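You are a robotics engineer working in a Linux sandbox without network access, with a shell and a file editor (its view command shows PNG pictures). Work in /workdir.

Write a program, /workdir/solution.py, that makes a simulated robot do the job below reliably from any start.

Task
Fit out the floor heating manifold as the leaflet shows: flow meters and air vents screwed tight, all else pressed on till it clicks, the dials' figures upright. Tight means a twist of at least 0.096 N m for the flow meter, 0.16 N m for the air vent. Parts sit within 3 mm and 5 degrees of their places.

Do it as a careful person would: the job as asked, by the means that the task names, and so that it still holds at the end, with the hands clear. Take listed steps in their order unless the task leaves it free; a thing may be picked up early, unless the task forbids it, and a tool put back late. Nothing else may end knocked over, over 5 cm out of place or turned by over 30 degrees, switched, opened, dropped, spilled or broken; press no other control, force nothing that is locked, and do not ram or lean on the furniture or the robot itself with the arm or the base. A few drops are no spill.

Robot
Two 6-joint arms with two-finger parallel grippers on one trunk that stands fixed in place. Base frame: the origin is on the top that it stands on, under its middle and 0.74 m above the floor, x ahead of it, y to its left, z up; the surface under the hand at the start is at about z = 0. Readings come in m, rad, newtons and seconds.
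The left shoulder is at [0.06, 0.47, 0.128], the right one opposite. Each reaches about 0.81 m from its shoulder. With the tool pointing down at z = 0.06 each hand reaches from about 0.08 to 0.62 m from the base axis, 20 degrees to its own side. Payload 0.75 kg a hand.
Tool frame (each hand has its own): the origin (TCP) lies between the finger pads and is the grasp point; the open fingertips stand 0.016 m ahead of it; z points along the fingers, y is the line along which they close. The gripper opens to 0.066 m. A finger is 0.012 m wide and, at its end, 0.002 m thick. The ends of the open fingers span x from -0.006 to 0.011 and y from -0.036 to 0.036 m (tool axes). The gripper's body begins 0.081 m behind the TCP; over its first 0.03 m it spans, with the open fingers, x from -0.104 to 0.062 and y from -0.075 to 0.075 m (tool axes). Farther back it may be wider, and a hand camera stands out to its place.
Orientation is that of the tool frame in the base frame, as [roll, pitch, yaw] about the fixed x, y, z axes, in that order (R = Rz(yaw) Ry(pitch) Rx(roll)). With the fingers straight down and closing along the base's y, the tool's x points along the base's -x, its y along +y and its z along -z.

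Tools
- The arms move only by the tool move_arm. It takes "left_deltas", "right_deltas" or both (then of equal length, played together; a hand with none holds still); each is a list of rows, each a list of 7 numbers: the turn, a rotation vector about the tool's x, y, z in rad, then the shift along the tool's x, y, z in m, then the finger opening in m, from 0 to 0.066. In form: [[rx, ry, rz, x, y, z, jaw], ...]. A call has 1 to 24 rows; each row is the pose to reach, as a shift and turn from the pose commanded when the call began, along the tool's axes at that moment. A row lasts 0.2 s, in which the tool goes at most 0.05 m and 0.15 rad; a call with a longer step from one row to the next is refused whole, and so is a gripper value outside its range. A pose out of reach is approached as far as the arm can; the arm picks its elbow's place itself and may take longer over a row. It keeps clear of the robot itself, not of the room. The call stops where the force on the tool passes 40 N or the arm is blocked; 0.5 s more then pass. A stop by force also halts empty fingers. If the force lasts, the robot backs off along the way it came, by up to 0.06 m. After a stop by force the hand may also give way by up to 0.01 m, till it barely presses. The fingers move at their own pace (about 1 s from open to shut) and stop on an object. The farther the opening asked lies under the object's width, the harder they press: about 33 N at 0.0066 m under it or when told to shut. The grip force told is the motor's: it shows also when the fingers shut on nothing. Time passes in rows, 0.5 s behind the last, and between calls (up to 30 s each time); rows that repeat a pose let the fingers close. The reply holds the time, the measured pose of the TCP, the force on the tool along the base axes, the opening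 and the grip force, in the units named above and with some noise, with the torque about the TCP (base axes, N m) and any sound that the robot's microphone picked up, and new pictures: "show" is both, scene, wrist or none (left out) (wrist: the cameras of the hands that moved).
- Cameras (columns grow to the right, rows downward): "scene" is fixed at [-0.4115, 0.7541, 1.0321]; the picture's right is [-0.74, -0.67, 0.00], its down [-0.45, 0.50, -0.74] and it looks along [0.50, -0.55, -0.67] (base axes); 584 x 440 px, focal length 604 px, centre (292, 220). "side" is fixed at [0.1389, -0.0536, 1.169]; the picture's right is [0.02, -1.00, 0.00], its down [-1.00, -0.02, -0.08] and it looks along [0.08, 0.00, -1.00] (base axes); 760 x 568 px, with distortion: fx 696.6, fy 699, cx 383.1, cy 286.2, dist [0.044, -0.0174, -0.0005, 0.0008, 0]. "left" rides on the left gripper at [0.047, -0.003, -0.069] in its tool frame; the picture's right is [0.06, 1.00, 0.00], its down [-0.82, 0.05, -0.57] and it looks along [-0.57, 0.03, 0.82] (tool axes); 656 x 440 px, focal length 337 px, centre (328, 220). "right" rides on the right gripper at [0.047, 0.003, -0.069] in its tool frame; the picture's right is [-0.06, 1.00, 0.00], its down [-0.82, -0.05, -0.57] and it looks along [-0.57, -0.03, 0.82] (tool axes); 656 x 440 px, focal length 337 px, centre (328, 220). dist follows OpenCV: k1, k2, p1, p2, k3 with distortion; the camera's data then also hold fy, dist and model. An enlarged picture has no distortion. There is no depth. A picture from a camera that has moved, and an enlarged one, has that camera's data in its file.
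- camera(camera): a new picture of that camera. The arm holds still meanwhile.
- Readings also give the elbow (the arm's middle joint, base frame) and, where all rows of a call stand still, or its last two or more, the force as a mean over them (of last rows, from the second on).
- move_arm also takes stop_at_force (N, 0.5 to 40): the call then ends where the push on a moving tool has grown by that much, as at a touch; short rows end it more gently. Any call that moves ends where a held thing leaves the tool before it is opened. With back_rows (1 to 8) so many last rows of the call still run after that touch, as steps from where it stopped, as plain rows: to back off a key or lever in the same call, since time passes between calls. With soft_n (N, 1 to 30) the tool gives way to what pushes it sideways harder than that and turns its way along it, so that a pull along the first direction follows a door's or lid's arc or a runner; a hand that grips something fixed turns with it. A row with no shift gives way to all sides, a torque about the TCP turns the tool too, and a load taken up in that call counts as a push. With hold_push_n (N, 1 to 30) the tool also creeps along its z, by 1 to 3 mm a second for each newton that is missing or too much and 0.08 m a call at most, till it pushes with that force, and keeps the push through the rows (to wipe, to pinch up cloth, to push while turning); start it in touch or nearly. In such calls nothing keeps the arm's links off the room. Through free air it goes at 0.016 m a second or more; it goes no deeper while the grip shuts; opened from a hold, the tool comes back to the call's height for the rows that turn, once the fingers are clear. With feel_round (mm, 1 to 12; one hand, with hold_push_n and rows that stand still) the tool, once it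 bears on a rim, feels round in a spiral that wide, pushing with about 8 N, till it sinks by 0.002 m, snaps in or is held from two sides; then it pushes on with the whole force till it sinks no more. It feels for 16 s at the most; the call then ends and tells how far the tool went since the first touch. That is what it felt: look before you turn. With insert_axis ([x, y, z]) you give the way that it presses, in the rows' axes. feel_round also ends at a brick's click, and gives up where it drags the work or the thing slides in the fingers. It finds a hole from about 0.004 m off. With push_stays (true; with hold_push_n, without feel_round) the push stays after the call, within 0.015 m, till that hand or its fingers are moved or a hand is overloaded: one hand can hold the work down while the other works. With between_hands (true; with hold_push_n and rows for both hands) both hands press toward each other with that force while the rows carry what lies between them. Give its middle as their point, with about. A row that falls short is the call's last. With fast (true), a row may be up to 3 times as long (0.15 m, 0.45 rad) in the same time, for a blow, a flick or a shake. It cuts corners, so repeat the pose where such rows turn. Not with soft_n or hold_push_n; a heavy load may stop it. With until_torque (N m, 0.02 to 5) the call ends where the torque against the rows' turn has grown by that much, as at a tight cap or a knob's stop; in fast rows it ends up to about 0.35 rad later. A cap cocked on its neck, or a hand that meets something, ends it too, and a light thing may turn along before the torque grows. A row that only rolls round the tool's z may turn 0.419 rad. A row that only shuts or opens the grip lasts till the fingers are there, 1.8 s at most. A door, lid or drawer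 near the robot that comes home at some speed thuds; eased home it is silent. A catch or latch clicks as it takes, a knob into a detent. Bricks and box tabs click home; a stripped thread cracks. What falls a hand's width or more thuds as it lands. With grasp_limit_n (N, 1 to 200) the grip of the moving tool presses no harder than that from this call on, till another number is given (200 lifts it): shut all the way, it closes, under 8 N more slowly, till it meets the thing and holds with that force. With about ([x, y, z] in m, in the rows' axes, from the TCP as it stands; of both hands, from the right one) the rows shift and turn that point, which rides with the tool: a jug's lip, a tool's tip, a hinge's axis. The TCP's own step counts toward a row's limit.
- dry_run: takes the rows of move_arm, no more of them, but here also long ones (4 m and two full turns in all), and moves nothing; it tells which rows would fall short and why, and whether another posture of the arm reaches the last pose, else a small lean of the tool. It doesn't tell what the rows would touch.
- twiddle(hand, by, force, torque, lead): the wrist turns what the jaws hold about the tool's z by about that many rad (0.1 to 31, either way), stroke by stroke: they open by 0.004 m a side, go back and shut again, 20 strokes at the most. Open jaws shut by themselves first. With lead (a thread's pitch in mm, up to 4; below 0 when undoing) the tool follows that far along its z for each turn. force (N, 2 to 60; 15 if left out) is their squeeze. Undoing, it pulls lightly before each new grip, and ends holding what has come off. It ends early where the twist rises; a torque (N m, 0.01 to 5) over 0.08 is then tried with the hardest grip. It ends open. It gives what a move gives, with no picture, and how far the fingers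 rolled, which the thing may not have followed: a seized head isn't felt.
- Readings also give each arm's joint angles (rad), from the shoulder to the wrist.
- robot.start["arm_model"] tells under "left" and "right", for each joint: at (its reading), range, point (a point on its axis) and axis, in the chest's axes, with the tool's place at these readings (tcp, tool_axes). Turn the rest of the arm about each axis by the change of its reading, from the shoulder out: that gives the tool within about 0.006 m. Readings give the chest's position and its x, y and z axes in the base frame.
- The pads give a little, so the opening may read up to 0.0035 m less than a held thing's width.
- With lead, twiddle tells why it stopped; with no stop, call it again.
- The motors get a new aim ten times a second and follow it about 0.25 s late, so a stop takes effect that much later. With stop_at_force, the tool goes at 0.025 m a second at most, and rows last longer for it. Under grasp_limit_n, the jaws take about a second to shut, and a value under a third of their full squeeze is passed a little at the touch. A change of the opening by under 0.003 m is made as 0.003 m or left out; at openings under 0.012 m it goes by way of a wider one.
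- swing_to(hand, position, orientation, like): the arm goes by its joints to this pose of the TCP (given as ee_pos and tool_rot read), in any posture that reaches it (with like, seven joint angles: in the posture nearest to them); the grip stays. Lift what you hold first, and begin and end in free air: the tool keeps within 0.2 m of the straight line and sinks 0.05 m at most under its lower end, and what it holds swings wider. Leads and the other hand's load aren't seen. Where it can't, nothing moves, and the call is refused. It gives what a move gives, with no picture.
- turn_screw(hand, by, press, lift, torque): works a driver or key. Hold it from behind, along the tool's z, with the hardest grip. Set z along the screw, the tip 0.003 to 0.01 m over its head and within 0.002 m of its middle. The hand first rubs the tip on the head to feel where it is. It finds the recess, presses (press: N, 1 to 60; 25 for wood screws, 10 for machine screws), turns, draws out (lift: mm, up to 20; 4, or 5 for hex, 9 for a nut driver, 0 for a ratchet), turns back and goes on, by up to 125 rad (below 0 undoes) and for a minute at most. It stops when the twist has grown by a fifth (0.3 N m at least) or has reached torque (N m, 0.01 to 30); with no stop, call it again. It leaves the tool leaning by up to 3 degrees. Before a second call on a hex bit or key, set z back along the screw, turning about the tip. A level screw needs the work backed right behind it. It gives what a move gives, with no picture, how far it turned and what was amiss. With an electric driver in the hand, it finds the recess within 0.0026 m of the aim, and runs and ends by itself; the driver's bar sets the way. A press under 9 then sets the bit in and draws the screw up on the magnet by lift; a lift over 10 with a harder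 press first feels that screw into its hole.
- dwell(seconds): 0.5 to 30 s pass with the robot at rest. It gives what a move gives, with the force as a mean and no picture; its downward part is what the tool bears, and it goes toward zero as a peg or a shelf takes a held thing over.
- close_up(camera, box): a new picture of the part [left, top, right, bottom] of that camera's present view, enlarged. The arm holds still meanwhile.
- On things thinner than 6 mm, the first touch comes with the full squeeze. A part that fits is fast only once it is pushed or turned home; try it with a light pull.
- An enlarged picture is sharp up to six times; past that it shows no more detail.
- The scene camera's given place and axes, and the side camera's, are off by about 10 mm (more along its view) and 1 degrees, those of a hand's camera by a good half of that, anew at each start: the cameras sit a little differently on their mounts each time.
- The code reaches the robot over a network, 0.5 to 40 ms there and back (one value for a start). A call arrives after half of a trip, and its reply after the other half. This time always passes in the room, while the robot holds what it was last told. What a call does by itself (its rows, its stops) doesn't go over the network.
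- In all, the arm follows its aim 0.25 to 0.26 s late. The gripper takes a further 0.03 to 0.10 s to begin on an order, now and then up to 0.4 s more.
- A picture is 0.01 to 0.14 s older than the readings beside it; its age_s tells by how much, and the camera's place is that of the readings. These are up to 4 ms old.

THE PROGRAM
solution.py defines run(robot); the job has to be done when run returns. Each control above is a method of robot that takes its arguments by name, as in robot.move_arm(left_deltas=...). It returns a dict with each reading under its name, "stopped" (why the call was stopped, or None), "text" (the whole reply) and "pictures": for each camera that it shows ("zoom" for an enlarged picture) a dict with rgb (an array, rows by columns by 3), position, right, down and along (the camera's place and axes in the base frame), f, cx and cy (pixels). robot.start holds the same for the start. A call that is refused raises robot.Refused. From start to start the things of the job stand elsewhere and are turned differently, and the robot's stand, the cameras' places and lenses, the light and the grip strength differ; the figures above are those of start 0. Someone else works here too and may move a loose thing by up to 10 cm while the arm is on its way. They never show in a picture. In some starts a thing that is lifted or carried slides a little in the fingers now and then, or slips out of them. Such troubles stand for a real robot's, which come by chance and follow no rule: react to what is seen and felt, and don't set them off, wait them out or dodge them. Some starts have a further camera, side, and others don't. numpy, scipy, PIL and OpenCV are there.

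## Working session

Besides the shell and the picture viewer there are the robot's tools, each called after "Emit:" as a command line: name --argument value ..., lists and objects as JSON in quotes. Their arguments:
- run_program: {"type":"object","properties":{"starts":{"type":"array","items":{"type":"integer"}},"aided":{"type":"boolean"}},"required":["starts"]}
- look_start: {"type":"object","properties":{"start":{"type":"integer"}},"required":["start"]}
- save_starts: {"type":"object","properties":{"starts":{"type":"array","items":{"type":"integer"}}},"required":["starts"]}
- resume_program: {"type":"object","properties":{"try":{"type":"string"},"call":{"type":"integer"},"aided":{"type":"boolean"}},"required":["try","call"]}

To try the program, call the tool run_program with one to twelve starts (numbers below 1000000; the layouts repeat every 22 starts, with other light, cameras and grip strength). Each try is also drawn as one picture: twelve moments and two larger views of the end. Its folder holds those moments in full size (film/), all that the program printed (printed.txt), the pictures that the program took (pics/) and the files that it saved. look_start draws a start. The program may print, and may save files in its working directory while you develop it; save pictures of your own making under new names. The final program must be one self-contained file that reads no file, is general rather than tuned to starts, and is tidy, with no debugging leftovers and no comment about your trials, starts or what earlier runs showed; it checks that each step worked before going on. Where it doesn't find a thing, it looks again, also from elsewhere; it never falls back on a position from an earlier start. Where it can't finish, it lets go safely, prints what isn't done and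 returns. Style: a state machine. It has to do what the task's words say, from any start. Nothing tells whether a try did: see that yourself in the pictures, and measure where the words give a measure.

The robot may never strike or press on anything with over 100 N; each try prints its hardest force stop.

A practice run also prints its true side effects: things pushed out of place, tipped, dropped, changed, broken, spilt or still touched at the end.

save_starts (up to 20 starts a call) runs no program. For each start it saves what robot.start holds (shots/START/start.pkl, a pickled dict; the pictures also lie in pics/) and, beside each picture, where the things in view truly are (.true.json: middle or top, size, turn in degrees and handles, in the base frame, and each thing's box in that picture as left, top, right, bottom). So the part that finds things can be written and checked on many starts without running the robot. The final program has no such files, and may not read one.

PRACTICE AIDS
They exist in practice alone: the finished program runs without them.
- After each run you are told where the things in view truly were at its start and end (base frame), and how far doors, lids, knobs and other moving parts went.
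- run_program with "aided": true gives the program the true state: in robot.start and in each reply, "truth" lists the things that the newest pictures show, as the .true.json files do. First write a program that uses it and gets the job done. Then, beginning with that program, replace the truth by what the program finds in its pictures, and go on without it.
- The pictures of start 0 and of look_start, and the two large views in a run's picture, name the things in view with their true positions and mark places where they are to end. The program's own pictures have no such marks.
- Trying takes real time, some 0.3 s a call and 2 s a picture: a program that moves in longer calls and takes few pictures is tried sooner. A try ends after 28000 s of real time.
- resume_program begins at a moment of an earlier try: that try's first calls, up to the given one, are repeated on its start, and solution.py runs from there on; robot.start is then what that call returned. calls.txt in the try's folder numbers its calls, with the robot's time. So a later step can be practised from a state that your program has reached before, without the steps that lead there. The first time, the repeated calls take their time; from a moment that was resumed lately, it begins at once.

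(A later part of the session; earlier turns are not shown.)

```bash
cd /workdir; ls; wc -l src/*.py *.py; cat src/a_base.py src/b_shapes.py
```

```text
__pycache__
ba0.py
cal.pkl
cal2.pkl
cam.py
dev.py
g.json
geo0.py
kin.py
lib.py
mont.py
mounts.pkl
pics
plot.py
runs
shots
solution.py
src
start0
t1.py
t10.py
t11.py
t12.py
t13.py
t14.py
t15.py
t16.py
t17.py
t18.py
t19.py
t2.py
t20.py
t21.py
t3.py
t4.py
t5.py
t6.py
t7.py
t8.py
t9.py
truth1.pkl
v
views.pkl
x.py
zooms.pkl
   89 src/a_base.py
  197 src/b_shapes.py
   93 src/c_bench.py
   17 src/c_parts.py
  160 src/d_view.py
  184 src/e_hand.py
  102 src/f_plan.py
   88 src/g_arm.py
   49 ba0.py
   16 cam.py
   44 dev.py
   56 geo0.py
   30 kin.py
   16 lib.py
   14 mont.py
   11 plot.py
   36 solution.py
   24 t1.py
   10 t10.py
   13 t11.py
   29 t12.py
   25 t13.py
   18 t14.py
   24 t15.py
    5 t16.py
    7 t17.py
   22 t18.py
   13 t19.py
   12 t2.py
   13 t20.py
   15 t21.py
   23 t3.py
   35 t4.py
   16 t5.py
    9 t6.py
   42 t7.py
   24 t8.py
   45 t9.py
   92 x.py
 1718 total
import enum
import math
from dataclasses import dataclass, field

import cv2
import numpy as np
from scipy.spatial.transform import Rotation

cv2.setNumThreads(1)

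MM = 0.001
DEG = np.pi / 180
X, Y, Z = np.eye(3)


# ---------------------------------------------------------------- geometry

def norm(v):
    return np.linalg.norm(v, axis=-1)


def unit(v):
    return v / np.maximum(norm(v), 1e-12)[..., None]


def turn(vector):
    return cv2.Rodrigues(np.asarray(vector, float))[0]


def turn_vector(matrix):
    return Rotation.from_matrix(matrix).as_rotvec()


def angle_between(a, b):
    return np.arccos(np.clip(unit(a) @ unit(b), -1, 1))


def turn_onto(a, b):
    """The shortest turn that takes direction a to direction b."""
    axis = np.cross(a, b)
    if norm(axis) < 1e-9:
        axis = np.cross(a, X if abs(a[0]) < 0.9 else Y)
    return turn(unit(axis) * angle_between(a, b))


def heading(angle):
    return np.array([np.cos(angle), np.sin(angle), 0.0])


def wrap(angle):
    return (angle + np.pi) % (2 * np.pi) - np.pi


class Pose:
    """A rigid transform. pose @ pose chains two, pose(points) maps points."""

    def __init__(self, p=(0, 0, 0), R=None):
        self.p = np.array(p, float)
        self.R = np.eye(3) if R is None else R

    def __matmul__(self, other):
        return Pose(self(other.p), self.R @ other.R)

    def __call__(self, points):
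        return np.asarray(points) @ self.R.T + self.p

    @property
    def inv(self):
        return Pose(-self.p @ self.R, self.R.T)

    @property
    def axis(self):
        return self.R[:, 2]

    def shifted(self, shift):
        return Pose(self.p + shift, self.R)

    def turned(self, vector, pivot):
        R = turn(vector)
        return Pose(pivot + R @ (self.p - pivot), R @ self.R)

    def twisted(self, twist, pivot):
        return self.turned(twist[:3], pivot).shifted(twist[3:])

    def twist_to(self, other):
        return np.r_[turn_vector(other.R @ self.R.T), other.p - self.p]

    def toward(self, other, share):
        return self.twisted(self.twist_to(other) * share, self.p)


# ---------------------------------------------------------------- shapes and their edges

# For each material, a mix of red, green and blue that rises where the material ends.
# An edge between two materials is read in the mix of the one listed first.
MIXES = {
    "dark": (1.0, 0.0, -0.6),
    "red": (-0.2, 1.0, 0.0),
    "blue": (1.0, 0.0, -0.3),
    "brass": (-0.22, 0.0, 1.0),
    "white": (0.5, 0.0, -1.0),
    "wood": (-0.8, 0.0, 0.8),
    "bright": (-0.5, -0.5, 0.0),
}
MATERIALS = list(MIXES)
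MIX = np.array(list(MIXES.values()), np.float32)


@dataclass
class Edges:
    """Points on edges, each with its direction, the way out of its material and that material."""
    point: np.ndarray
    along: np.ndarray
    out: np.ndarray
    material: np.ndarray

    def __len__(self):
        return len(self.point)

    def __getitem__(self, keep):
        return Edges(self.point[keep], self.along[keep], self.out[keep], self.material[keep])

    def placed(self, pose):
        return Edges(pose(self.point), self.along @ pose.R.T, self.out @ pose.R.T, self.material)

    @staticmethod
    def of(point, along, out, material):
        point, along, out = np.broadcast_arrays(point, along, out)
        return Edges(point, along, out, np.full(len(point), MATERIALS.index(material)))

    @staticmethod
    def join(pieces):
        if not pieces:
            return Edges.of(np.zeros((0, 3)), X, Y, "dark")
        return Edges(*(np.concatenate([getattr(piece, name) for piece in pieces])
                       for name in ("point", "along", "out", "material")))


class Lathe:
    """A turned shape round the z axis.

    The profile runs up the outside and down the inside. Each of its rows is
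    radius and height in mm, and the material from there to the next row. A fourth
    entry names the mix in which to read an outline at that row, if not its material's.
    """

    def __init__(self, *profile, step=1.5 * MM):
        self.r, self.z = np.array([row[:2] for row in profile], float).T * MM
        self.skin = [row[2] for row in profile[:-1]]
        self.outline = [row[3] if len(row) > 3 else None for row in profile]
        self.run = unit(np.c_[np.diff(self.r), np.diff(self.z)])
        self.normal = np.c_[self.run[:, 1], -self.run[:, 0]]
        self.radius, self.bottom, self.top = self.r.max(), self.z.min(), self.z.max()
        self.step = step
        self.closed = profile[0][:2] == profile[-1][:2]

    def covers(self, points, eye):
        """Whether the shape lies between each point and the eye."""
        ray = unit(eye - points)[:, None, :]
        start = points[:, None, :]
        r0, z0, dr, dz = self.r[:-1], self.z[:-1], np.diff(self.r), np.diff(self.z) + 1e-6
        slope = dr / dz
        level, rise = r0 + slope * (start[..., 2] - z0), slope * ray[..., 2]
        a = (ray[..., :2] ** 2).sum(-1) - rise ** 2 + 1e-12
        b = (ray[..., :2] * start[..., :2]).sum(-1) - level * rise
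        square = b * b - a * ((start[..., :2] ** 2).sum(-1) - level ** 2)
        root = np.sqrt(np.maximum(square, 0))
        hit = np.zeros(a.shape, bool)
        for reach in ((root - b) / a, (-root - b) / a):
            share = (start[..., 2] + reach * ray[..., 2] - z0) / dz
            hit |= (square > 0) & (reach > 0.6 * MM) & (share >= 0) & (share <= 1)
        return hit.any(1)

    def rim(self, before, after, eye, step):
        """The edge between two bands of the profile, where it is an outline or a change of material."""
        r, z = self.r[after], self.z[after]
        angles = np.linspace(0, 2 * np.pi, max(10, int(2 * np.pi * r / step)), endpoint=False)
        radial = np.c_[np.cos(angles), np.sin(angles), 0 * angles]
        point, along = r * radial + z * Z, np.cross(Z, radial)
        bands = (before, after)
        normals = [self.normal[k, 0] * radial + self.normal[k, 1] * Z for k in bands]
        facing = [((eye - point) * n).sum(1) > 0 for n in normals]
        skins = [self.skin[k] for k in bands]
        found = []
        if self.normal[before] @ self.run[after] < 0:
            for k in (0, 1):
                if skins[k]:
                    outline = Edges.of(point, along, normals[0] + normals[1], self.outline[after] or skins[k])
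                    found.append(outline[facing[k] & ~facing[1 - k]])
        if skins[0] != skins[1]:
            k = min((0, 1), key=lambda i: MATERIALS.index(skins[i]) if skins[i] else len(MATERIALS))
            out = (self.run[bands[k], 0] * radial + self.run[bands[k], 1] * Z) * (1 - 2 * k)
            found.append(Edges.of(point, along, out, skins[k])[facing[0] & facing[1]])
        return found

    def flanks(self, band, eye, step):
        """The two lines along which the eye's rays graze a band of the profile."""
        nr, nz = self.normal[band]
        length = np.hypot(np.diff(self.r)[band], np.diff(self.z)[band])
        if nr < 0.05 or length < 1.5 * MM or not self.skin[band]:
            return []
        cosine = (nr * self.r[band] + nz * (self.z[band] - eye[2])) / (nr * norm(eye[:2]) + 1e-9)
        if abs(cosine) >= 1:
            return []
        count = int(np.ceil(length / step))
        distance = ((np.arange(count) + 0.5) / count * length)[:, None]
        found = []
        for side in (-1, 1):
            radial = heading(np.arctan2(eye[1], eye[0]) + side * np.arccos(cosine))
            along = self.run[band, 0] * radial + self.run[band, 1] * Z
            start = self.r[band] * radial + self.z[band] * Z
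            found.append(Edges.of(start + distance * along, along, nr * radial + nz * Z, self.skin[band]))
        return found

    def edges(self, pose, eye, step=None):
        """The edges that an eye sees of the shape at this pose."""
        eye, step = pose.inv(eye), step or self.step
        found = []
        for band in range(len(self.skin)):
            if band or self.closed:
                found += self.rim(band - 1, band, eye, step)
            found += self.flanks(band, eye, step)
        found = Edges.join(found)
        lifted = found.point + 0.1 * MM * unit(found.out)
        return found[~self.covers(lifted, eye)].placed(pose)


def box(x0, x1, y0, y1, z0, z1):
    """A solid from sizes in mm: the pose of its middle, its half sizes, and whether it is round."""
    low, high = np.array([x0, y0, z0]) * MM, np.array([x1, y1, z1]) * MM
    return Pose((low + high) / 2), (high - low) / 2, False


def post(x, y, radius, z0, z1):
    return *box(x - radius, x + radius, y - radius, y + radius, z0, z1)[:2], True


def placed(solids, pose):
    return [(pose @ middle, half, is_round) for middle, half, is_round in solids]


class Solids:
    """Boxes and cylinders, to test lines of sight and clearances against."""

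    def __init__(self, solids):
        self.middle = np.array([solid[0].p for solid in solids])[:, None]
        self.axes = np.array([solid[0].R for solid in solids])
        self.half = np.array([solid[1] for solid in solids])[:, None]
        self.round = np.array([solid[2] for solid in solids])[:, None]

    def covers(self, points, eye):
        """Whether a solid lies between each point and the eye."""
        ray = unit(eye - points)
        start, ray = (points + 1.5 * MM * ray - self.middle) @ self.axes, ray @ self.axes + 1e-9
        near, far = (-self.half - start) / ray, (self.half - start) / ray
        enter, leave = np.minimum(near, far).max(2), np.maximum(near, far).min(2)
        a, b = (ray[..., :2] ** 2).sum(2), (ray[..., :2] * start[..., :2]).sum(2)
        square = b * b - a * ((start[..., :2] ** 2).sum(2) - (self.half[..., 0] - 0.4 * MM) ** 2)
        root = np.sqrt(np.maximum(square, 0))
        enter = np.where(self.round, np.maximum(enter, (-root - b) / a), enter)
        leave = np.where(self.round, np.minimum(leave, (root - b) / a), leave)
        return ((leave > np.maximum(enter, 0)) & (enter < norm(eye - points))).any(0)

    def gaps(self, points, chosen=slice(None)):
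        x, y, z = np.abs((points - self.middle[chosen]) @ self.axes[chosen]).transpose(2, 0, 1)
        half, is_round = self.half[chosen], self.round[chosen]
        x, y = np.where(is_round, np.sqrt(x * x + y * y), x), np.where(is_round, 0, y)
        x, y, z = x - half[..., 0], y - half[..., 1], z - half[..., 2]
        outside = np.sqrt(np.maximum(x, 0) ** 2 + np.maximum(y, 0) ** 2 + np.maximum(z, 0) ** 2)
        return outside + np.minimum(np.maximum(np.maximum(x, y), z), 0)

    def clearance(self, points, radii, enough):
        """The least gap between these balls and the solids, or enough if it is more than that."""
        middle = points.mean(0)
        near = self.gaps(middle[None])[:, 0] < (norm(points - middle) + radii).max() + enough
        return (self.gaps(points, near) - radii).min(initial=enough)


def rectangle_edges(centre, u, v, material, step):
    """The border of the rectangle with this centre and these half sides."""
    pieces = []
    for along, out in ((u, v), (u, -v), (v, u), (v, -u)):
        count = max(2, int(2 * norm(along) / step))
        share = (np.arange(count)[:, None] + 0.5) / count * 2 - 1
        pieces.append(Edges.of(centre + out + share * along, unit(along), unit(out), material))
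    return Edges.join(pieces)
```

```bash
cd /workdir; cat src/c_bench.py src/c_parts.py src/d_view.py
```

```text
# ---------------------------------------------------------------- the manifold and its block
# In mm from the middle of the manifold's board at table height, x ahead and y to the left.

BOARD_TOP, BOARD_HALF = 15, (95, 195)
BLOCK_TOP, BLOCK_X, BLOCK_Y = 20, (-105, 155), (237.6, 354)
BLOCK_HOLES = [(-80 + 70 * i, y, radius) for y, radii in ((260, (8.5,) * 4), (332, (7.5, 7.5, 4.5, 4.5)))
               for i, radius in enumerate(radii)]
CIRCUITS_Y, POCKET_Y, VENT_Y = (75, 25, -25, -75), 138, -135
FLOW_X, RETURN_X = 50, -50
BARS = ((FLOW_X, 83, "red"), (RETURN_X, 68, "blue"))  # x, height of the middle, colour
PORT_TOP, VALVE_SHOULDER, VALVE_TOP = 110, 95.6, 106
POCKET_RISE, VENT_RISE = 35.8, 27  # over the middle of their bar


def socket(radius, bottom, top, bore, footed=False):
    foot = [(radius + 1, bottom, None)] * footed
    return Lathe(*foot, (radius, bottom, "brass"), (radius, top - 1, "brass"), (radius - 1, top, "brass"),
                 (bore + 1, top, "brass", "bright"), (bore, top - 1, "dark", "bright"), (bore, top - 9, None),
                 step=2.5 * MM)


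def bench_shapes():
    port = socket(17, 99.2, PORT_TOP, 8.3, footed=True)
    valve = Lathe((20, 83.7, None), (18.7, 83.7, "brass"), (18.7, VALVE_SHOULDER, "brass"),
                  (14.8, VALVE_SHOULDER, "brass"), (14.8, VALVE_TOP - 1.2, "brass"), (13.6, VALVE_TOP, "brass"),
                  (0, VALVE_TOP, None), step=2.5 * MM)
    shapes = [(shape, Pose([x * MM, y * MM, 0]))
              for y in CIRCUITS_Y for shape, x in ((port, FLOW_X), (valve, RETURN_X))]
    for x, level, colour in BARS:
        cap = Lathe((15.2, 171, colour), (15.2, 181.3, colour), (0, 181.3, None), step=2.5 * MM)
        shapes += [(socket(8.6, level + 18, level + POCKET_RISE, 4.4), Pose([x * MM, POCKET_Y * MM, 0])),
                   (socket(13.2, level + 17, level + VENT_RISE, 7.3), Pose([x * MM, VENT_Y * MM, 0])),
                   (cap, Pose([x * MM, 0, level * MM], turn(-X * np.pi / 2)))]
    for x, y, radius in BLOCK_HOLES:
        hole = Lathe((radius + 1, BLOCK_TOP, "wood"), (radius, BLOCK_TOP, "dark", "bright"),
                     (radius, BLOCK_TOP - 5, None), step=2.5 * MM)
        shapes.append((hole, Pose([x * MM, y * MM, 0])))
    return shapes


def bench_solids():
    boxes = [(-BOARD_HALF[0], BOARD_HALF[0], -BOARD_HALF[1], BOARD_HALF[1], -20, BOARD_TOP),
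             (*BLOCK_X, *BLOCK_Y, -20, BLOCK_TOP)]
    posts = [post for y in CIRCUITS_Y for post in ((FLOW_X, y, 17, 99, PORT_TOP - 1),
                                                   (RETURN_X, y, 18.7, 84, VALVE_SHOULDER),
                                                   (RETURN_X, y, 14.8, VALVE_SHOULDER, VALVE_TOP - 1))]
    for x, level, _ in BARS:
        boxes += [(x - 15.5, x + 15.5, -112, 112, level - 16, level + 15.5),
                  (x - 17, x + 17, 112, 169, level - 18, level + 17),
                  (x - 12, x + 12, 169, 180.5, level - 12, level + 12),
                  (x - 16, x + 16, -161, -112, level - 17, level + 16),
                  (x - 11, x + 11, -86, 86, level - 40, level - 16)]
        boxes += [(x - 12, x + 12, y - 8, y + 8, 0, level - 16) for y in (-100, 100)]
        posts += [(x, POCKET_Y, 8.6, level, level + POCKET_RISE - 1), (x, VENT_Y, 13.2, level, level + VENT_RISE - 1)]
    return [box(*sizes) for sizes in boxes] + [post(*sizes) for sizes in posts]


BENCH_SHAPES, BENCH_SOLIDS = bench_shapes(), bench_solids()
BENCH = Solids(BENCH_SOLIDS)


def bench_edges(pose, eye):
    """The edges of manifold, board and block that an eye sees."""
    eye = pose.inv(eye)
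    pieces = [shape.edges(place, eye) for shape, place in BENCH_SHAPES]
    pieces.append(rectangle_edges(BOARD_TOP * MM * Z, BOARD_HALF[0] * MM * X, BOARD_HALF[1] * MM * Y, "bright", 8 * MM))
    block = rectangle_edges(np.array([np.mean(BLOCK_X), np.mean(BLOCK_Y), BLOCK_TOP]) * MM,
                            np.ptp(BLOCK_X) / 2 * MM * X, np.ptp(BLOCK_Y) / 2 * MM * Y, "wood", 8 * MM)
    pieces.append(block[((eye - block.point) * block.out).sum(1) < 0])
    for x, level, colour in BARS:
        if eye[0] < (x - 36) * MM:
            label = np.array([x - 16.3, 0, level]) * MM
            pieces.append(rectangle_edges(label, 25 * MM * Y, 6.2 * MM * Z, colour, 3 * MM))
    edges = Edges.join(pieces)
    return edges[~BENCH.covers(edges.point, eye)].placed(pose)


# The leaflet is an A3 sheet that leans back. Its frame has its origin under the middle of its lower edge.
LEAFLET_HALF = np.array([210, 148.5]) * MM
LEAFLET_SHEET = Pose(R=turn(30 * DEG * Y)) @ Pose(LEAFLET_HALF[1] * Z)
LEAFLET_SOLIDS = placed([box(-4, 10, -215, 215, -152, 153)], LEAFLET_SHEET) + [box(30, 150, -215, 215, 0, 50)]


def leaflet_edges(pose):
    return rectangle_edges(np.zeros(3), LEAFLET_HALF[0] * Y, LEAFLET_HALF[1] * Z, "bright", 6 * MM).placed(pose @ LEAFLET_SHEET)


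# In the robot's frame: table, wall, the mast and the feet of the arms.
ROOM_SOLIDS = [box(-500, 1500, -1500, 1500, -100, 0), box(755, 900, -1500, 1500, 0, 1000), post(0, 0, 50, 0, 70),
               *placed([post(0, 0, 32, 0, 900)], Pose(0.06 * Z, turn(-30 * DEG * Y))),
               *(post(60, y, radius, 0, top) for y in (-470, 470) for radius, top in ((105, 22), (62, 110)))]


# ---------------------------------------------------------------- the loose parts

METER_SHAPE = Lathe((0, 0, "brass"), (7.9, 0, "brass"), (7.9, 9, "dark"), (12, 9, "dark"), (12, 21, "dark"),
                    (8.8, 26.5, "white"), (8.5, 26.5, "white"), (8.5, 59, "white"), (6, 62, "white"), (0, 62, None))
VENT_SHAPE = Lathe((0, 0, "brass"), (6.9, 0, "brass"), (6.9, 9, "brass"), (11, 9, "brass"), (15, 18, "brass"),
                   (15.3, 50, "brass"), (12, 53, "brass"), (4.5, 53, "dark"), (4.5, 63, "dark"), (0, 63, None))
COLLAR_SHAPE = Lathe((12.7, 0, "red"), (16.3, 0, "red"), (16.3, 16, "red"), (12.7, 16, "red"), (12.7, 0, None))
RING_SHAPE = Lathe((15.4, 0, "dark"), (18, 0, "dark"), (18, 12, "dark"), (15.4, 12, "dark"), (15.4, 0, None))
ACTUATOR_SHAPE = Lathe((21, 0, "white"), (22, 0, "white"), (22, 11, "dark"), (22, 13, "white"), (22, 42, "white"),
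                       (17, 48, "white"), (10, 48, "blue"), (10, 50.5, "blue"), (9, 51.5, "blue"), (0, 51.5, None))


def dial_shape(colour):
    return Lathe((0, 0, "brass"), (4, 0, "brass"), (4, 16, colour), (20, 16, colour), (20, 30, colour),
                 (17.5, 30, "white"), (0, 30, None))


# ---------------------------------------------------------------- pictures

@dataclass
class Fit:
    pose: Pose
    information: np.ndarray  # on a twist about the pivot, from the picture alone
    share: float             # of the edge points in view that were found
    count: int               # of the edge points in view


class View:
    """A picture, the pose of its camera (right, down, along) and the pixels that the hand hides."""

    def __init__(self, picture, camera):
        self.rgb = picture["rgb"]
        self.f, self.centre = picture["f"], np.array([picture["cx"], picture["cy"]]) - 0.5
        self.camera = camera
        self.hidden = np.zeros(self.rgb.shape[:2], np.uint8)
        self.size = np.array(self.rgb.shape[1::-1])
        level = max(float(np.median(self.rgb[::8, ::8].max(2))), 60.0)
        self.smooth = cv2.GaussianBlur(self.rgb.astype(np.float32) / level, (0, 0), 0.7)

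    def project(self, points):
        local = self.camera.inv(points)
        return local[..., :2] / np.maximum(local[..., 2:], 1e-3) * self.f + self.centre

    def rays(self, pixels):
        flat = (np.asarray(pixels, float) - self.centre) / self.f
        return np.concatenate([flat, np.ones_like(flat[..., :1])], -1) @ self.camera.R.T

    def on_level(self, pixels, height):
        rays = self.rays(pixels)
        return self.camera.p + rays * (height - self.camera.p[2]) / np.minimum(rays[..., 2:], -1e-3)

    def hide(self, points, margin=3):
        """Marks the hull of these points as hidden."""
        pixels = np.clip(self.project(points), -3000, 3000).round().astype(np.int32)
        hull = cv2.convexHull(pixels)
        cv2.fillConvexPoly(self.hidden, hull, 1)
        cv2.polylines(self.hidden, [hull], True, 1, 2 * margin)

    def shows(self, pixels, border=2):
        inside = ((pixels >= border) & (pixels <= self.size - 1 - border)).all(-1)
        return inside & (self.at(self.hidden, pixels) == 0)

    def at(self, image, pixels):
        index = np.clip(np.rint(pixels), 0, self.size - 1).astype(int)
        return image[index[..., 1], index[..., 0]]

    def trace(self, edges):
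        """The edge points in view, their pixels and their outward normals in the picture."""
        pixels = self.project(edges.point)
        keep = self.shows(pixels)
        edges, pixels = edges[keep], pixels[keep]
        along = unit(self.project(edges.point + 1e-4 * edges.along) - pixels)
        normals = np.c_[along[:, 1], -along[:, 0]]
        outward = ((self.project(edges.point + 1e-4 * edges.out) - pixels) * normals).sum(1)
        return edges, pixels, normals * np.where(outward < 0, -1, 1)[:, None]

    def crossings(self, pixels, normals, material, reach):
        """Offsets along each normal at which the material seems to end, and their strengths."""
        offsets = np.arange(-reach - 2, reach + 3)
        sideways = np.c_[normals[:, 1], -normals[:, 0]]
        line = pixels[:, None] + offsets[None, :, None] * normals[:, None]
        values = 0
        for side in (-1.2, 0, 1.2):
            where = (line + side * sideways[:, None]).astype(np.float32)
            values = values + cv2.remap(self.smooth, where, None, cv2.INTER_LINEAR, borderMode=cv2.BORDER_REPLICATE)
        values = np.einsum("ijk,ik->ij", values, MIX[material]) / 3
        slope = (values[:, 2:] - values[:, :-2]) / 2
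        left, middle, right = slope[:, :-2], slope[:, 1:-1], slope[:, 2:]
        peak = (middle > left) & (middle >= right) & (middle > 0.008) & self.shows(line[:, 2:-2], 1)
        fine = 0.5 * (left - right) / np.minimum(left - 2 * middle + right, -1e-9)
        strength = np.where(peak, middle ** 2 / (middle ** 2 + 0.03 ** 2), 0)
        best = np.argsort(-strength, 1)[:, :4]
        return np.take_along_axis(offsets[2:-2] + np.clip(fine, -1, 1), best, 1), np.take_along_axis(strength, best, 1)

    def fit(self, edges_at, pose, pivot, spread, reaches=(8, 3)):
        """Moves a model onto its edges in the picture.

        edges_at(pose) gives the model's edges. The columns of spread are the twists
        about the pivot by which the pose may be off, one standard deviation each.
        """
        start, state = pose, np.zeros(spread.shape[1])
        for reach in reaches:
            edges, pixels, normals = self.trace(edges_at(pose))
            if len(edges) < 12:
                return Fit(pose, np.zeros((6, 6)), 0.0, len(edges))
            offsets, strengths = self.crossings(pixels, normals, edges.material, reach)
            local = self.camera.inv(edges.point)
            pull = np.c_[normals, -(normals * local[:, :2]).sum(1) / local[:, 2]] * (self.f / local[:, 2:])
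            pull = pull @ self.camera.R.T
            slopes = np.c_[np.cross(edges.point - pivot - (spread @ state)[3:], pull), pull]
            rows, base = slopes @ spread, state
            for width in np.geomspace(reach * 0.6, max(0.8, reach * 0.15), 8):
                miss = offsets - (rows @ (state - base))[:, None]
                odds = strengths * np.exp(-0.5 * (miss / width) ** 2)
                odds = odds / (odds.sum(1, keepdims=True) + 0.15)
                weight, trust = odds.sum(1), 0.25 / width ** 2
                normal = trust * (rows.T * weight) @ rows + np.eye(len(state))
                state = state + np.linalg.solve(normal, trust * rows.T @ (odds * miss).sum(1) - state)
            pose = start.twisted(spread @ state, pivot)
        found = (np.minimum(2 * strengths, 1) * (np.abs(miss) < 1.3)).max(1)
        return Fit(pose, trust * (slopes.T * weight) @ slopes, float(found.mean()), len(edges))

    def search(self, edges, reach, turns=(0,), scales=(1,), shrink=2, keep=3):
        """The best slides of a model across the picture, as (pixels before, pixels after) of its edge points."""
        edges, pixels, normals = self.trace(edges)
        if len(edges) < 12:
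            return []
        pick = np.linspace(0, len(edges) - 1, min(len(edges), 250)).astype(int)
        edges, pixels, normals = edges[pick], pixels[pick], normals[pick]
        small = cv2.resize(self.smooth, None, fx=1 / shrink, fy=1 / shrink, interpolation=cv2.INTER_AREA)
        free = cv2.resize(self.hidden, small.shape[1::-1], interpolation=cv2.INTER_NEAREST) == 0
        span = int(np.ceil(reach / shrink))
        sectors = np.rint(np.arctan2(normals[:, 1], normals[:, 0]) / (np.pi / 6)).astype(int) % 12
        maps = {}
        for material in set(edges.material):
            mixed = small @ MIX[material]
            du, dv = (cv2.Sobel(mixed, cv2.CV_32F, *order, scale=1 / 8) for order in ((1, 0), (0, 1)))
            for sector in set(sectors[edges.material == material]):
                c, s, _ = heading(sector * np.pi / 6)
                slope = np.maximum(c * du + s * dv - np.abs(c * dv - s * du), 0)
                value = np.where(free, slope / (slope + 0.03), 0.15).astype(np.float32)
                maps[material, sector] = np.pad(cv2.GaussianBlur(value, (0, 0), 1.0), span, constant_values=0.15)
        middle, results = pixels.mean(0), []
        for angle in turns:
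            for scale in scales:
                moved = middle + scale * (pixels - middle) @ turn(angle * Z)[:2, :2].T
                cells = np.clip((moved + 0.5) // shrink, 0, np.array(small.shape[1::-1]) - 1).astype(int)
                total = sum(maps[m, s][v:v + 2 * span + 1, u:u + 2 * span + 1]
                            for m, s, (u, v) in zip(edges.material, sectors, cells))
                peaks = np.argwhere(total == cv2.dilate(total, np.ones((7, 7))))
                results += [(total[v, u], moved + (np.array([u, v]) - span) * shrink) for v, u in peaks]
        results.sort(key=lambda result: -result[0])
        chosen = []
        for _, after in results[:60]:
            if len(chosen) < keep and all(norm(after - other).mean() > 2.5 * shrink for other in chosen):
                chosen.append(after)
        return [(edges.point, after) for after in chosen]

    def locate(self, edges_at, pose, pivot, spread, reach, **options):
        """Like fit, for a model that may be up to reach pixels off."""
        best = Fit(pose, np.zeros((6, 6)), 0.0, 0)
        for points, pixels in self.search(edges_at(pose), reach, **options):
            state = np.zeros(spread.shape[1])
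            for _ in range(3):
                images = [self.project(Pose().twisted(spread @ (state + nudge), pivot)(points)).ravel()
                          for nudge in np.r_[[0 * state], 0.01 * np.eye(len(state))]]
                rows = (np.array(images[1:]) - images[0]).T / 0.01
                trust = 2.0 / len(points)
                state = state + np.linalg.solve(trust * rows.T @ rows + np.eye(len(state)),
                                                trust * rows.T @ (pixels.ravel() - images[0]) - state)
            shift = spread @ state
            result = self.fit(edges_at, pose.twisted(shift, pivot), pivot + shift[3:], spread, (10, 5, 3))
            if result.share * result.count ** 0.5 > best.share * best.count ** 0.5:
                best = result
        return best
```

```bash
cd /workdir; cat src/e_hand.py src/f_plan.py src/g_arm.py
```

```text
# ---------------------------------------------------------------- arm and hand

HANDS = ("left", "right")
SIDE = {"left": 1, "right": -1}
UPPER_ARM, FOREARM, HAND_LENGTH = np.array([0.05955, 0, 0.3]), 0.3, 0.1998
JOINT_RANGE = np.array([[-3.05, 3.05], [-1.81, 1.22], [0.04, 3.10], [-3.05, 3.05], [0.2, 2.19], [-3.05, 3.05]]).T
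JAW_OPEN = 66 * MM


def shoulder(hand):
    return np.array([0.06, 0.47 * SIDE[hand], 0.128])


def about_y(angle):
    c, s = math.cos(angle), math.sin(angle)
    return np.array([[c, 0, s], [0, 1, 0], [-s, 0, c]])


def about_z(angle):
    c, s = math.cos(angle), math.sin(angle)
    return np.array([[c, -s, 0], [s, c, 0], [0, 0, 1]])


def links(hand, q):
    """Upper arm, forearm and tool at these six joint angles, as poses of shoulder, elbow and TCP."""
    upper = Pose(shoulder(hand), about_z(q[0]) @ about_y(q[1]))
    fore = upper @ Pose(UPPER_ARM, about_y(q[2]))
    wrist = fore @ Pose(FOREARM * Z, about_z(q[3]) @ about_y(q[4]) @ about_z(q[5]))
    return upper, fore, wrist.shifted(HAND_LENGTH * wrist.axis)


def forward(hand, q):
    return links(hand, q)[2]


def inverse(hand, pose):
    """The joint angles for a pose of the TCP, elbow up, or None where the arm is too short."""
    x, y, z = pose.p - HAND_LENGTH * pose.axis - shoulder(hand)
    upper, offset = math.hypot(*UPPER_ARM), math.atan2(UPPER_ARM[0], UPPER_ARM[2])
    cosine = (x * x + y * y + z * z - upper ** 2 - FOREARM ** 2) / (2 * upper * FOREARM)
    if abs(cosine) > 1:
        return None
    bend, waist = math.acos(cosine), math.atan2(y, x)
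    lean = math.atan2(math.hypot(x, y), z) - math.atan2(FOREARM * math.sin(bend), upper + FOREARM * cosine)
    M = (about_z(waist) @ about_y(lean + bend)).T @ pose.R
    return np.array([waist, lean - offset, bend + offset, math.atan2(M[1, 2], M[0, 2]),
                     math.acos(min(1, max(-1, M[2, 2]))), math.atan2(M[2, 1], -M[2, 0])])


def jacobian(function, values, step=1e-5):
    """How the pose that a function gives turns and shifts with each of its values."""
    here = function(values)
    columns = []
    for nudge in step * np.eye(len(values)):
        there = function(values + nudge)
        spin = there.R @ here.R.T
        columns.append(np.r_[spin[2, 1], spin[0, 2], spin[1, 0], there.p - here.p] / step)
    return np.array(columns).T


# Cross sections of a finger in mm, in tool axes: z, x from and to, y from and to beyond the half opening.
FINGER = np.array([[16, -0.5, 9.5, -0.6, 2], [0, -6, 13, 0.8, 7.5], [-30, -15.7, 18.9, 3.5, 20.3],
                   [-52, -26, 31, 5.5, 27]]) * MM


def finger_corners(jaw, side):
    return np.array([[x, side * (y + jaw / 2), z] for z, *rest in FINGER for x in rest[:2] for y in rest[2:]])


def finger_edges(jaw):
    """The outlines of the fingers as the hand's own camera sees them, in tool axes."""
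    pieces = []
    for side in (-1, 1):
        inner, outer, tip, back, front = (np.array([x * MM, side * (y * MM + jaw / 2), z * MM]) for x, y, z in (
            (-0.5, -0.6, 14.6), (9.5, -0.6, 14.6), (9.5, 0.1, 14.6), (-15.7, 3.5, -31.4), (18.9, 20.3, -31.4)))
        for start, end, inward, count in ((tip, front, -side * Y - X, 24), (inner, outer, side * Y - Z, 8),
                                          (inner, back, side * Y + X, 24)):
            share = (np.arange(count)[:, None] + 0.7) / (count + 0.4)
            pieces.append(Edges.of(start + share * (end - start), unit(end - start), inward, "bright"))
    return Edges.join(pieces)


def picture_pose(picture):
    axes = np.array([picture["right"], picture["down"], picture["along"]]).T
    return Pose(picture["position"], Rotation.from_matrix(axes).as_matrix())


def read_pose(reply, hand):
    return Pose(reply[f"{hand}_ee_pos"], Rotation.from_euler("xyz", reply[f"{hand}_tool_rot"]).as_matrix())


def joint_signs(hand):
    return np.array([-SIDE[hand], 1, 1, -SIDE[hand], 1, -SIDE[hand]])


def read_joints(reply, hand):
    """The six joint readings, refined by the finer reading of the tool's pose."""
    q = np.delete(reply[f"{hand}_joint angles"], 2) * joint_signs(hand)
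    weights = np.r_[1, 1, 1, 3, 3, 3]
    slopes = weights[:, None] * jacobian(lambda angles: forward(hand, angles), q)
    miss = weights * forward(hand, q).twist_to(read_pose(reply, hand))
    return q + np.linalg.solve(slopes.T @ slopes + 0.5 * np.eye(6), slopes.T @ miss)


class Calibration:
    """A Kalman filter on where the hands and their cameras truly are, in the manifold's frame.

    Its state is the manifold's place (x, y, z, turn) and, for each hand, the offsets of
    the joints, the error of the camera's mount and a small error that holds near one posture only.
    """
    NEARBY = np.r_[[0.12 * DEG] * 3, [0.5 * MM] * 3]
    FLOOR = np.diag(np.r_[[0.05 * DEG] * 3, [0.15 * MM] * 3] ** 2)

    def __init__(self, start):
        per_hand = np.r_[np.array([1.2, 1, 1.2, 3, 3, 3, 0.5, 0.5, 0.3]) * DEG, [5 * MM] * 3, self.NEARBY]
        self.covariance = np.diag(np.r_[0.05, 0.08, 1 * MM, 2 * DEG, per_hand, per_hand] ** 2)
        self.state = np.r_[0.33, -0.05, np.zeros(38)]
        self.slot = {hand: [slice(4 + 18 * i + k, 10 + 18 * i + k) for k in (0, 6, 12)] for i, hand in enumerate(HANDS)}
        self.drawn = {hand: read_pose(start, hand).inv @ picture_pose(start["pictures"][hand]) for hand in HANDS}
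        self.posture = {hand: np.zeros(6) for hand in HANDS}

    def bench(self, state=None):
        state = self.state if state is None else state
        return Pose(state[:3], about_z(state[3]))

    def offsets(self, hand):
        return self.state[self.slot[hand][0]]

    def nearness(self, hand, q):
        return math.exp(-((q - self.posture[hand]) ** 2).sum() / 0.5)

    def tool(self, hand, q, state=None):
        """Where the TCP is when the joints read q."""
        state = self.state if state is None else state
        offsets, _, nearby = (state[part] for part in self.slot[hand])
        pose = self.bench(state).inv @ forward(hand, q + offsets)
        return pose.twisted(nearby * self.nearness(hand, q), pose.p)

    def mount(self, hand, state=None):
        state = self.state if state is None else state
        return self.drawn[hand].twisted(state[self.slot[hand][1]], self.drawn[hand].p)

    def camera(self, hand, q, state=None):
        return self.tool(hand, q, state) @ self.mount(hand, state)

    def joints(self, hand, pose):
        """What the joints read when the TCP is at this pose, or None where the arm is too short."""
        offsets, _, nearby = (self.state[part] for part in self.slot[hand])
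        q = inverse(hand, self.bench() @ pose)
        if q is not None and (nearness := self.nearness(hand, q - offsets)) > 0.01:
            q = inverse(hand, self.bench() @ pose.twisted(-nearness * nearby, pose.p))
        return None if q is None else q - offsets

    def move_to(self, hand, q):
        part, kept = self.slot[hand][2], self.nearness(hand, q)
        self.state[part] *= kept
        self.covariance[part] *= kept
        self.covariance[:, part] *= kept
        self.covariance[part, part] += np.diag(self.NEARBY ** 2) * (1 - kept ** 2)
        self.posture[hand] = q

    def seeming(self, camera_at, pivot):
        """Where a fixed point would seem to be to the camera as now believed, given the true state."""
        believed = camera_at(self.state)
        return lambda state: believed @ camera_at(state).inv @ Pose(pivot)

    def spread(self, camera_at, pivot):
        slopes = jacobian(self.seeming(camera_at, pivot), self.state)
        return np.linalg.cholesky(slopes @ self.covariance @ slopes.T + self.FLOOR)

    def absorb(self, camera_at, pivot, fit):
        """Takes in the fit of a model that is known to lie at the origin."""
        seeming, seen = self.seeming(camera_at, pivot), fit.pose @ Pose(pivot)
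        information = np.linalg.solve(np.eye(6) + fit.information @ self.FLOOR, fit.information)
        state = self.state
        for _ in range(3):
            slopes = jacobian(seeming, state)
            cross = self.covariance @ slopes.T
            gain = cross @ np.linalg.solve(np.eye(6) + information @ slopes @ cross, information)
            state = self.state + gain @ (seeming(state).twist_to(seen) + slopes @ (state - self.state))
        covariance = self.covariance - gain @ cross.T
        self.state, self.covariance = state, (covariance + covariance.T) / 2


# ---------------------------------------------------------------- keeping clear

def skin(x0, x1, y0, y1, z0, z1, step=16):
    """Points about a step apart on the faces of a box, from sizes in mm."""
    axes = [np.linspace(a, b, 2 + int((b - a) / step)) for a, b in ((x0, x1), (y0, y1), (z0, z1))]
    points = np.stack(np.meshgrid(*axes), -1).reshape(-1, 3)
    return points[((points == (x0, y0, z0)) | (points == (x1, y1, z1))).any(1)] * MM


def finger_probes():
    """Points on the finger at +y when the grip is shut, and the room that each of them needs."""
    sections = np.array([[-68, -20, 22, 6, 27], [-52, -26, 31, 5.5, 27], [-30, -17, 20, 3.5, 20.3],
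                         [0, -8, 13, 0.5, 7.2], [15.5, -5, 10, 0, 2.3]])
    points = []
    for z in (15.5, 11, 6, 0, -7, -15, -24, -34, -44, -54, -66):
        x0, x1, y0, y1 = (np.interp(z, sections[:, 0], column) for column in sections[:, 1:].T)
        points += [(x, y, z) for x in np.linspace(x0, x1, 4) for y in (y0, y1)]
    points = np.array(points) * MM
    return points, np.clip(-points[:, 2] * 0.05, 0, 3 * MM)


FINGER_PROBES, FINGER_ROOM = finger_probes()
BODY_PROBES = np.concatenate([skin(-22, 25, -76, 76, -102, -75), skin(26, 63, -10, 10, -98, -71),
                              skin(-125, -62, -25, 25, -138, -92, 22), skin(-55, -30, -20, 20, -110, -86, 30)])
DOWN = np.diag([-1.0, 1.0, -1.0])


class Space:
    """The room as it is for one arm at one moment: what that arm reaches and what it keeps clear of."""

    def __init__(self, arm, solids):
        self.arm, self.solids = arm, Solids(solids)

    def posture(self, tool, spare=0.0):
        """The joint readings for this pose of the tool, or None if the arm has not that much to spare there."""
        q = self.arm.joints(tool)
        margin = np.array([0, 0, 0.5, 0, 0, 0]) + spare
        if q is None or (q < JOINT_RANGE[0] + margin).any() or (q > JOINT_RANGE[1] - spare).any():
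            return None
        return q

    def clearance(self, q, jaw, enough, load=None):
        """The room round arm, hand and the balls (points in tool axes, radii) that stand for a held part."""
        _, fore, tool = (self.arm.calibration.bench().inv @ link for link in
                         links(self.arm.hand, q + self.arm.calibration.offsets(self.arm.hand)))
        finger = FINGER_PROBES + jaw / 2 * Y
        limbs = np.r_[fore(np.outer(np.linspace(0, FOREARM, 7), Z)), tool(np.outer((-0.135, -0.165), Z))]
        groups = [(tool(np.r_[finger, finger * (1, -1, 1)]), np.r_[FINGER_ROOM, FINGER_ROOM]),
                  (tool(BODY_PROBES), 4 * MM), (limbs, 48 * MM)]
        if load is not None:
            groups.append((tool(load[0]), load[1]))
        least = enough
        for points, radii in groups:
            least = self.solids.clearance(points, radii, least)
            if least < -6 * MM:
                break
        return least

    def raised(self, q, height):
        tool = self.arm.calibration.tool(self.arm.hand, q)
        if tool.p[2] < height - 0.01:
            for inward in (0, 0.02, 0.05, 0.09):
                higher = self.posture(tool.shifted((height - tool.p[2]) * Z - inward * heading(q[0])))
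                if higher is not None and np.abs(higher - q).max() < 1.2:
                    return [higher]
        return []

    def route(self, goal, jaw, load=None):
        """Postures through which the arm gets to the goal, or None if it finds no clear way."""
        start, room = self.arm.q, 20 * MM
        ends = [(forward(self.arm.hand, q).p, self.clearance(q, jaw, room, load)) for q in (start, goal)]
        folded = [np.array([q[0], -0.3, 1.6, 0, 1.6, q[5]]) for q in (start, goal)]
        best, best_lack = None, 6 * MM
        for height, middle in ((0, []), (0.12, []), (0.2, []), (0.26, []), (0.32, []), (0.26, folded), (0, folded)):
            path = [*self.raised(start, height), *middle, *self.raised(goal, height), goal]
            lack = 0
            for q in dense([start, *path], 0.035):
                place = forward(self.arm.hand, q).p
                needed = min(room, *(there + 0.15 * norm(place - end) - 1 * MM for end, there in ends))
                lack = max(lack, needed - self.clearance(q, jaw, needed, load))
                if lack >= best_lack:
                    break
            if lack == 0:
                return path
            if lack < best_lack:
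                best, best_lack = path, lack
        return best


def dense(path, step):
    """Postures along a path, no more than a step apart in any of the long joints, or thrice that in the wrist."""
    weights = np.array([1, 1, 1, 0.4, 0.4, 0.3])
    return np.concatenate([np.linspace(a, b, 2 + int((np.abs(b - a) * weights).max() / step))[1:]
                           for a, b in zip(path, path[1:])])


def grip_pose(height, lean, depth):
    """The tool in a part's frame: it leans about its closing line, and the part's axis, at
    this height, passes between the fingers at this depth beyond the TCP."""
    return Pose(height * Z, DOWN @ about_y(lean)) @ Pose([-2 * MM, 0, -depth])


# ---------------------------------------------------------------- moving an arm

def joint_lag(hand, q, way):
    """How far the command has to lead each joint against sag and friction, moving this way (-1 to 1)."""
    upper, fore, tool = links(hand, q)
    wrist = fore(FOREARM * Z)
    masses = ((0.8, (upper.p + fore.p) / 2), (0.7, (fore.p + wrist) / 2), (1.0, wrist + tool.R @ [-0.01, 0, 0.07]))
    joints = ((upper.p, Z, 0), (upper.p, upper.R[:, 1], 0), (fore.p, fore.R[:, 1], 1), (wrist, fore.axis, 2),
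              (wrist, fore.R @ about_z(q[3])[:, 1], 2), (wrist, tool.axis, 2))
    load = np.array([sum(9.8 * mass * (axis[1] * (centre - point)[0] - axis[0] * (centre - point)[1])
                         for mass, centre in masses[first:]) for point, axis, first in joints])
    return 1e-3 * (way * (np.array([1.8, 2.8, 3, 3.5, 4.3, 4]) + 1.5 * np.abs(load))
                   - np.array([0, 2.2, 2.2, 13, 8, 20]) * load - np.array([0, 2.1, 0, 0, 0, 0]))


class Arm:
    """One arm, moved by its joints so that its friction can be allowed for."""

    def __init__(self, robot, hand, calibration):
        self.robot, self.hand, self.calibration = robot, hand, calibration
        self.grip = JAW_OPEN
        self.take(robot.start)
        self.aim = self.q + joint_lag(hand, self.q, 0)

    def take(self, reply):
        self.reply = reply
        self.q = read_joints(reply, self.hand)
        self.jaw = reply[f"{self.hand}_opening"]
        self.force = np.array(reply[f"{self.hand}_ft_force"])

    @property
    def tool(self):
        return self.calibration.tool(self.hand, self.q)

    def joints(self, pose):
        return self.calibration.joints(self.hand, pose)

    def swing(self, q):
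        aim = q + joint_lag(self.hand, q, np.tanh((q - self.q) / 0.02))
        pose = forward(self.hand, aim)
        like = np.insert(aim * joint_signs(self.hand), 2, 0)
        self.take(self.robot.swing_to(hand=self.hand, position=pose.p.tolist(), like=like.tolist(),
                                      orientation=Rotation.from_matrix(pose.R).as_euler("xyz").tolist()))
        self.aim = aim

    def send(self, aims, **options):
        """Plays these joint aims, a row each. Returns why the arm stopped, if it did."""
        for first in range(0, len(aims), 20):
            start, batch = forward(self.hand, self.aim).inv, aims[first:first + 20]
            steps = [start @ forward(self.hand, aim) for aim in batch]
            rows = [[*turn_vector(step.R), *step.p, self.grip] for step in steps]
            self.take(self.robot.move_arm(**{f"{self.hand}_deltas": np.array(rows).tolist()}, **options))
            self.aim = batch[-1]
            if self.reply["stopped"]:
                self.aim = self.q
                return self.reply["stopped"]
        return None

    def paced(self, aims, step):
        """Aims along the same way, a row's length apart."""
        way = np.array([self.aim, *aims])
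        way = np.concatenate([way[:1]] + [np.linspace(a, b, 2 + int(np.abs(b - a).max() / 0.1))[1:]
                                          for a, b in zip(way, way[1:])])
        poses = [forward(self.hand, aim) for aim in way]
        twists = np.array([a.twist_to(b) for a, b in zip(poses, poses[1:])])
        rows = np.max([norm(twists[:, :3]) / 0.135, norm(twists[:, 3:]) / step, np.abs(np.diff(way, axis=0)).max(1) / 0.2], 0)
        rows = np.r_[0, np.cumsum(rows + 1e-6)]
        moments = np.linspace(0, rows[-1], 1 + int(np.ceil(rows[-1])))[1:]
        return np.array([np.interp(moments, rows, joint) for joint in way.T]).T

    def follow(self, path, step=0.045, **options):
        """Moves through these postures."""
        aims, before, way = [], self.q, np.zeros(6)
        for q in path:
            way = np.clip(way + (q - before) / 0.004, -1, 1)
            lag = joint_lag(self.hand, q, way)
            aims += [before + lag, q + lag]
            before = q
        return self.send(self.paced(aims, step), **options)

    def nudge(self, q):
        """A small correction: joints that have to turn back first take up their friction."""
        need, lag = q - self.q, self.aim - self.q
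        edge = joint_lag(self.hand, q, 0.85 * np.sign(need))
        aim = np.where(np.abs(need) < 0.0012, self.aim, q + np.where(need * (edge - lag) > 0, edge, lag))
        return self.send(self.paced([aim], 0.03))
```

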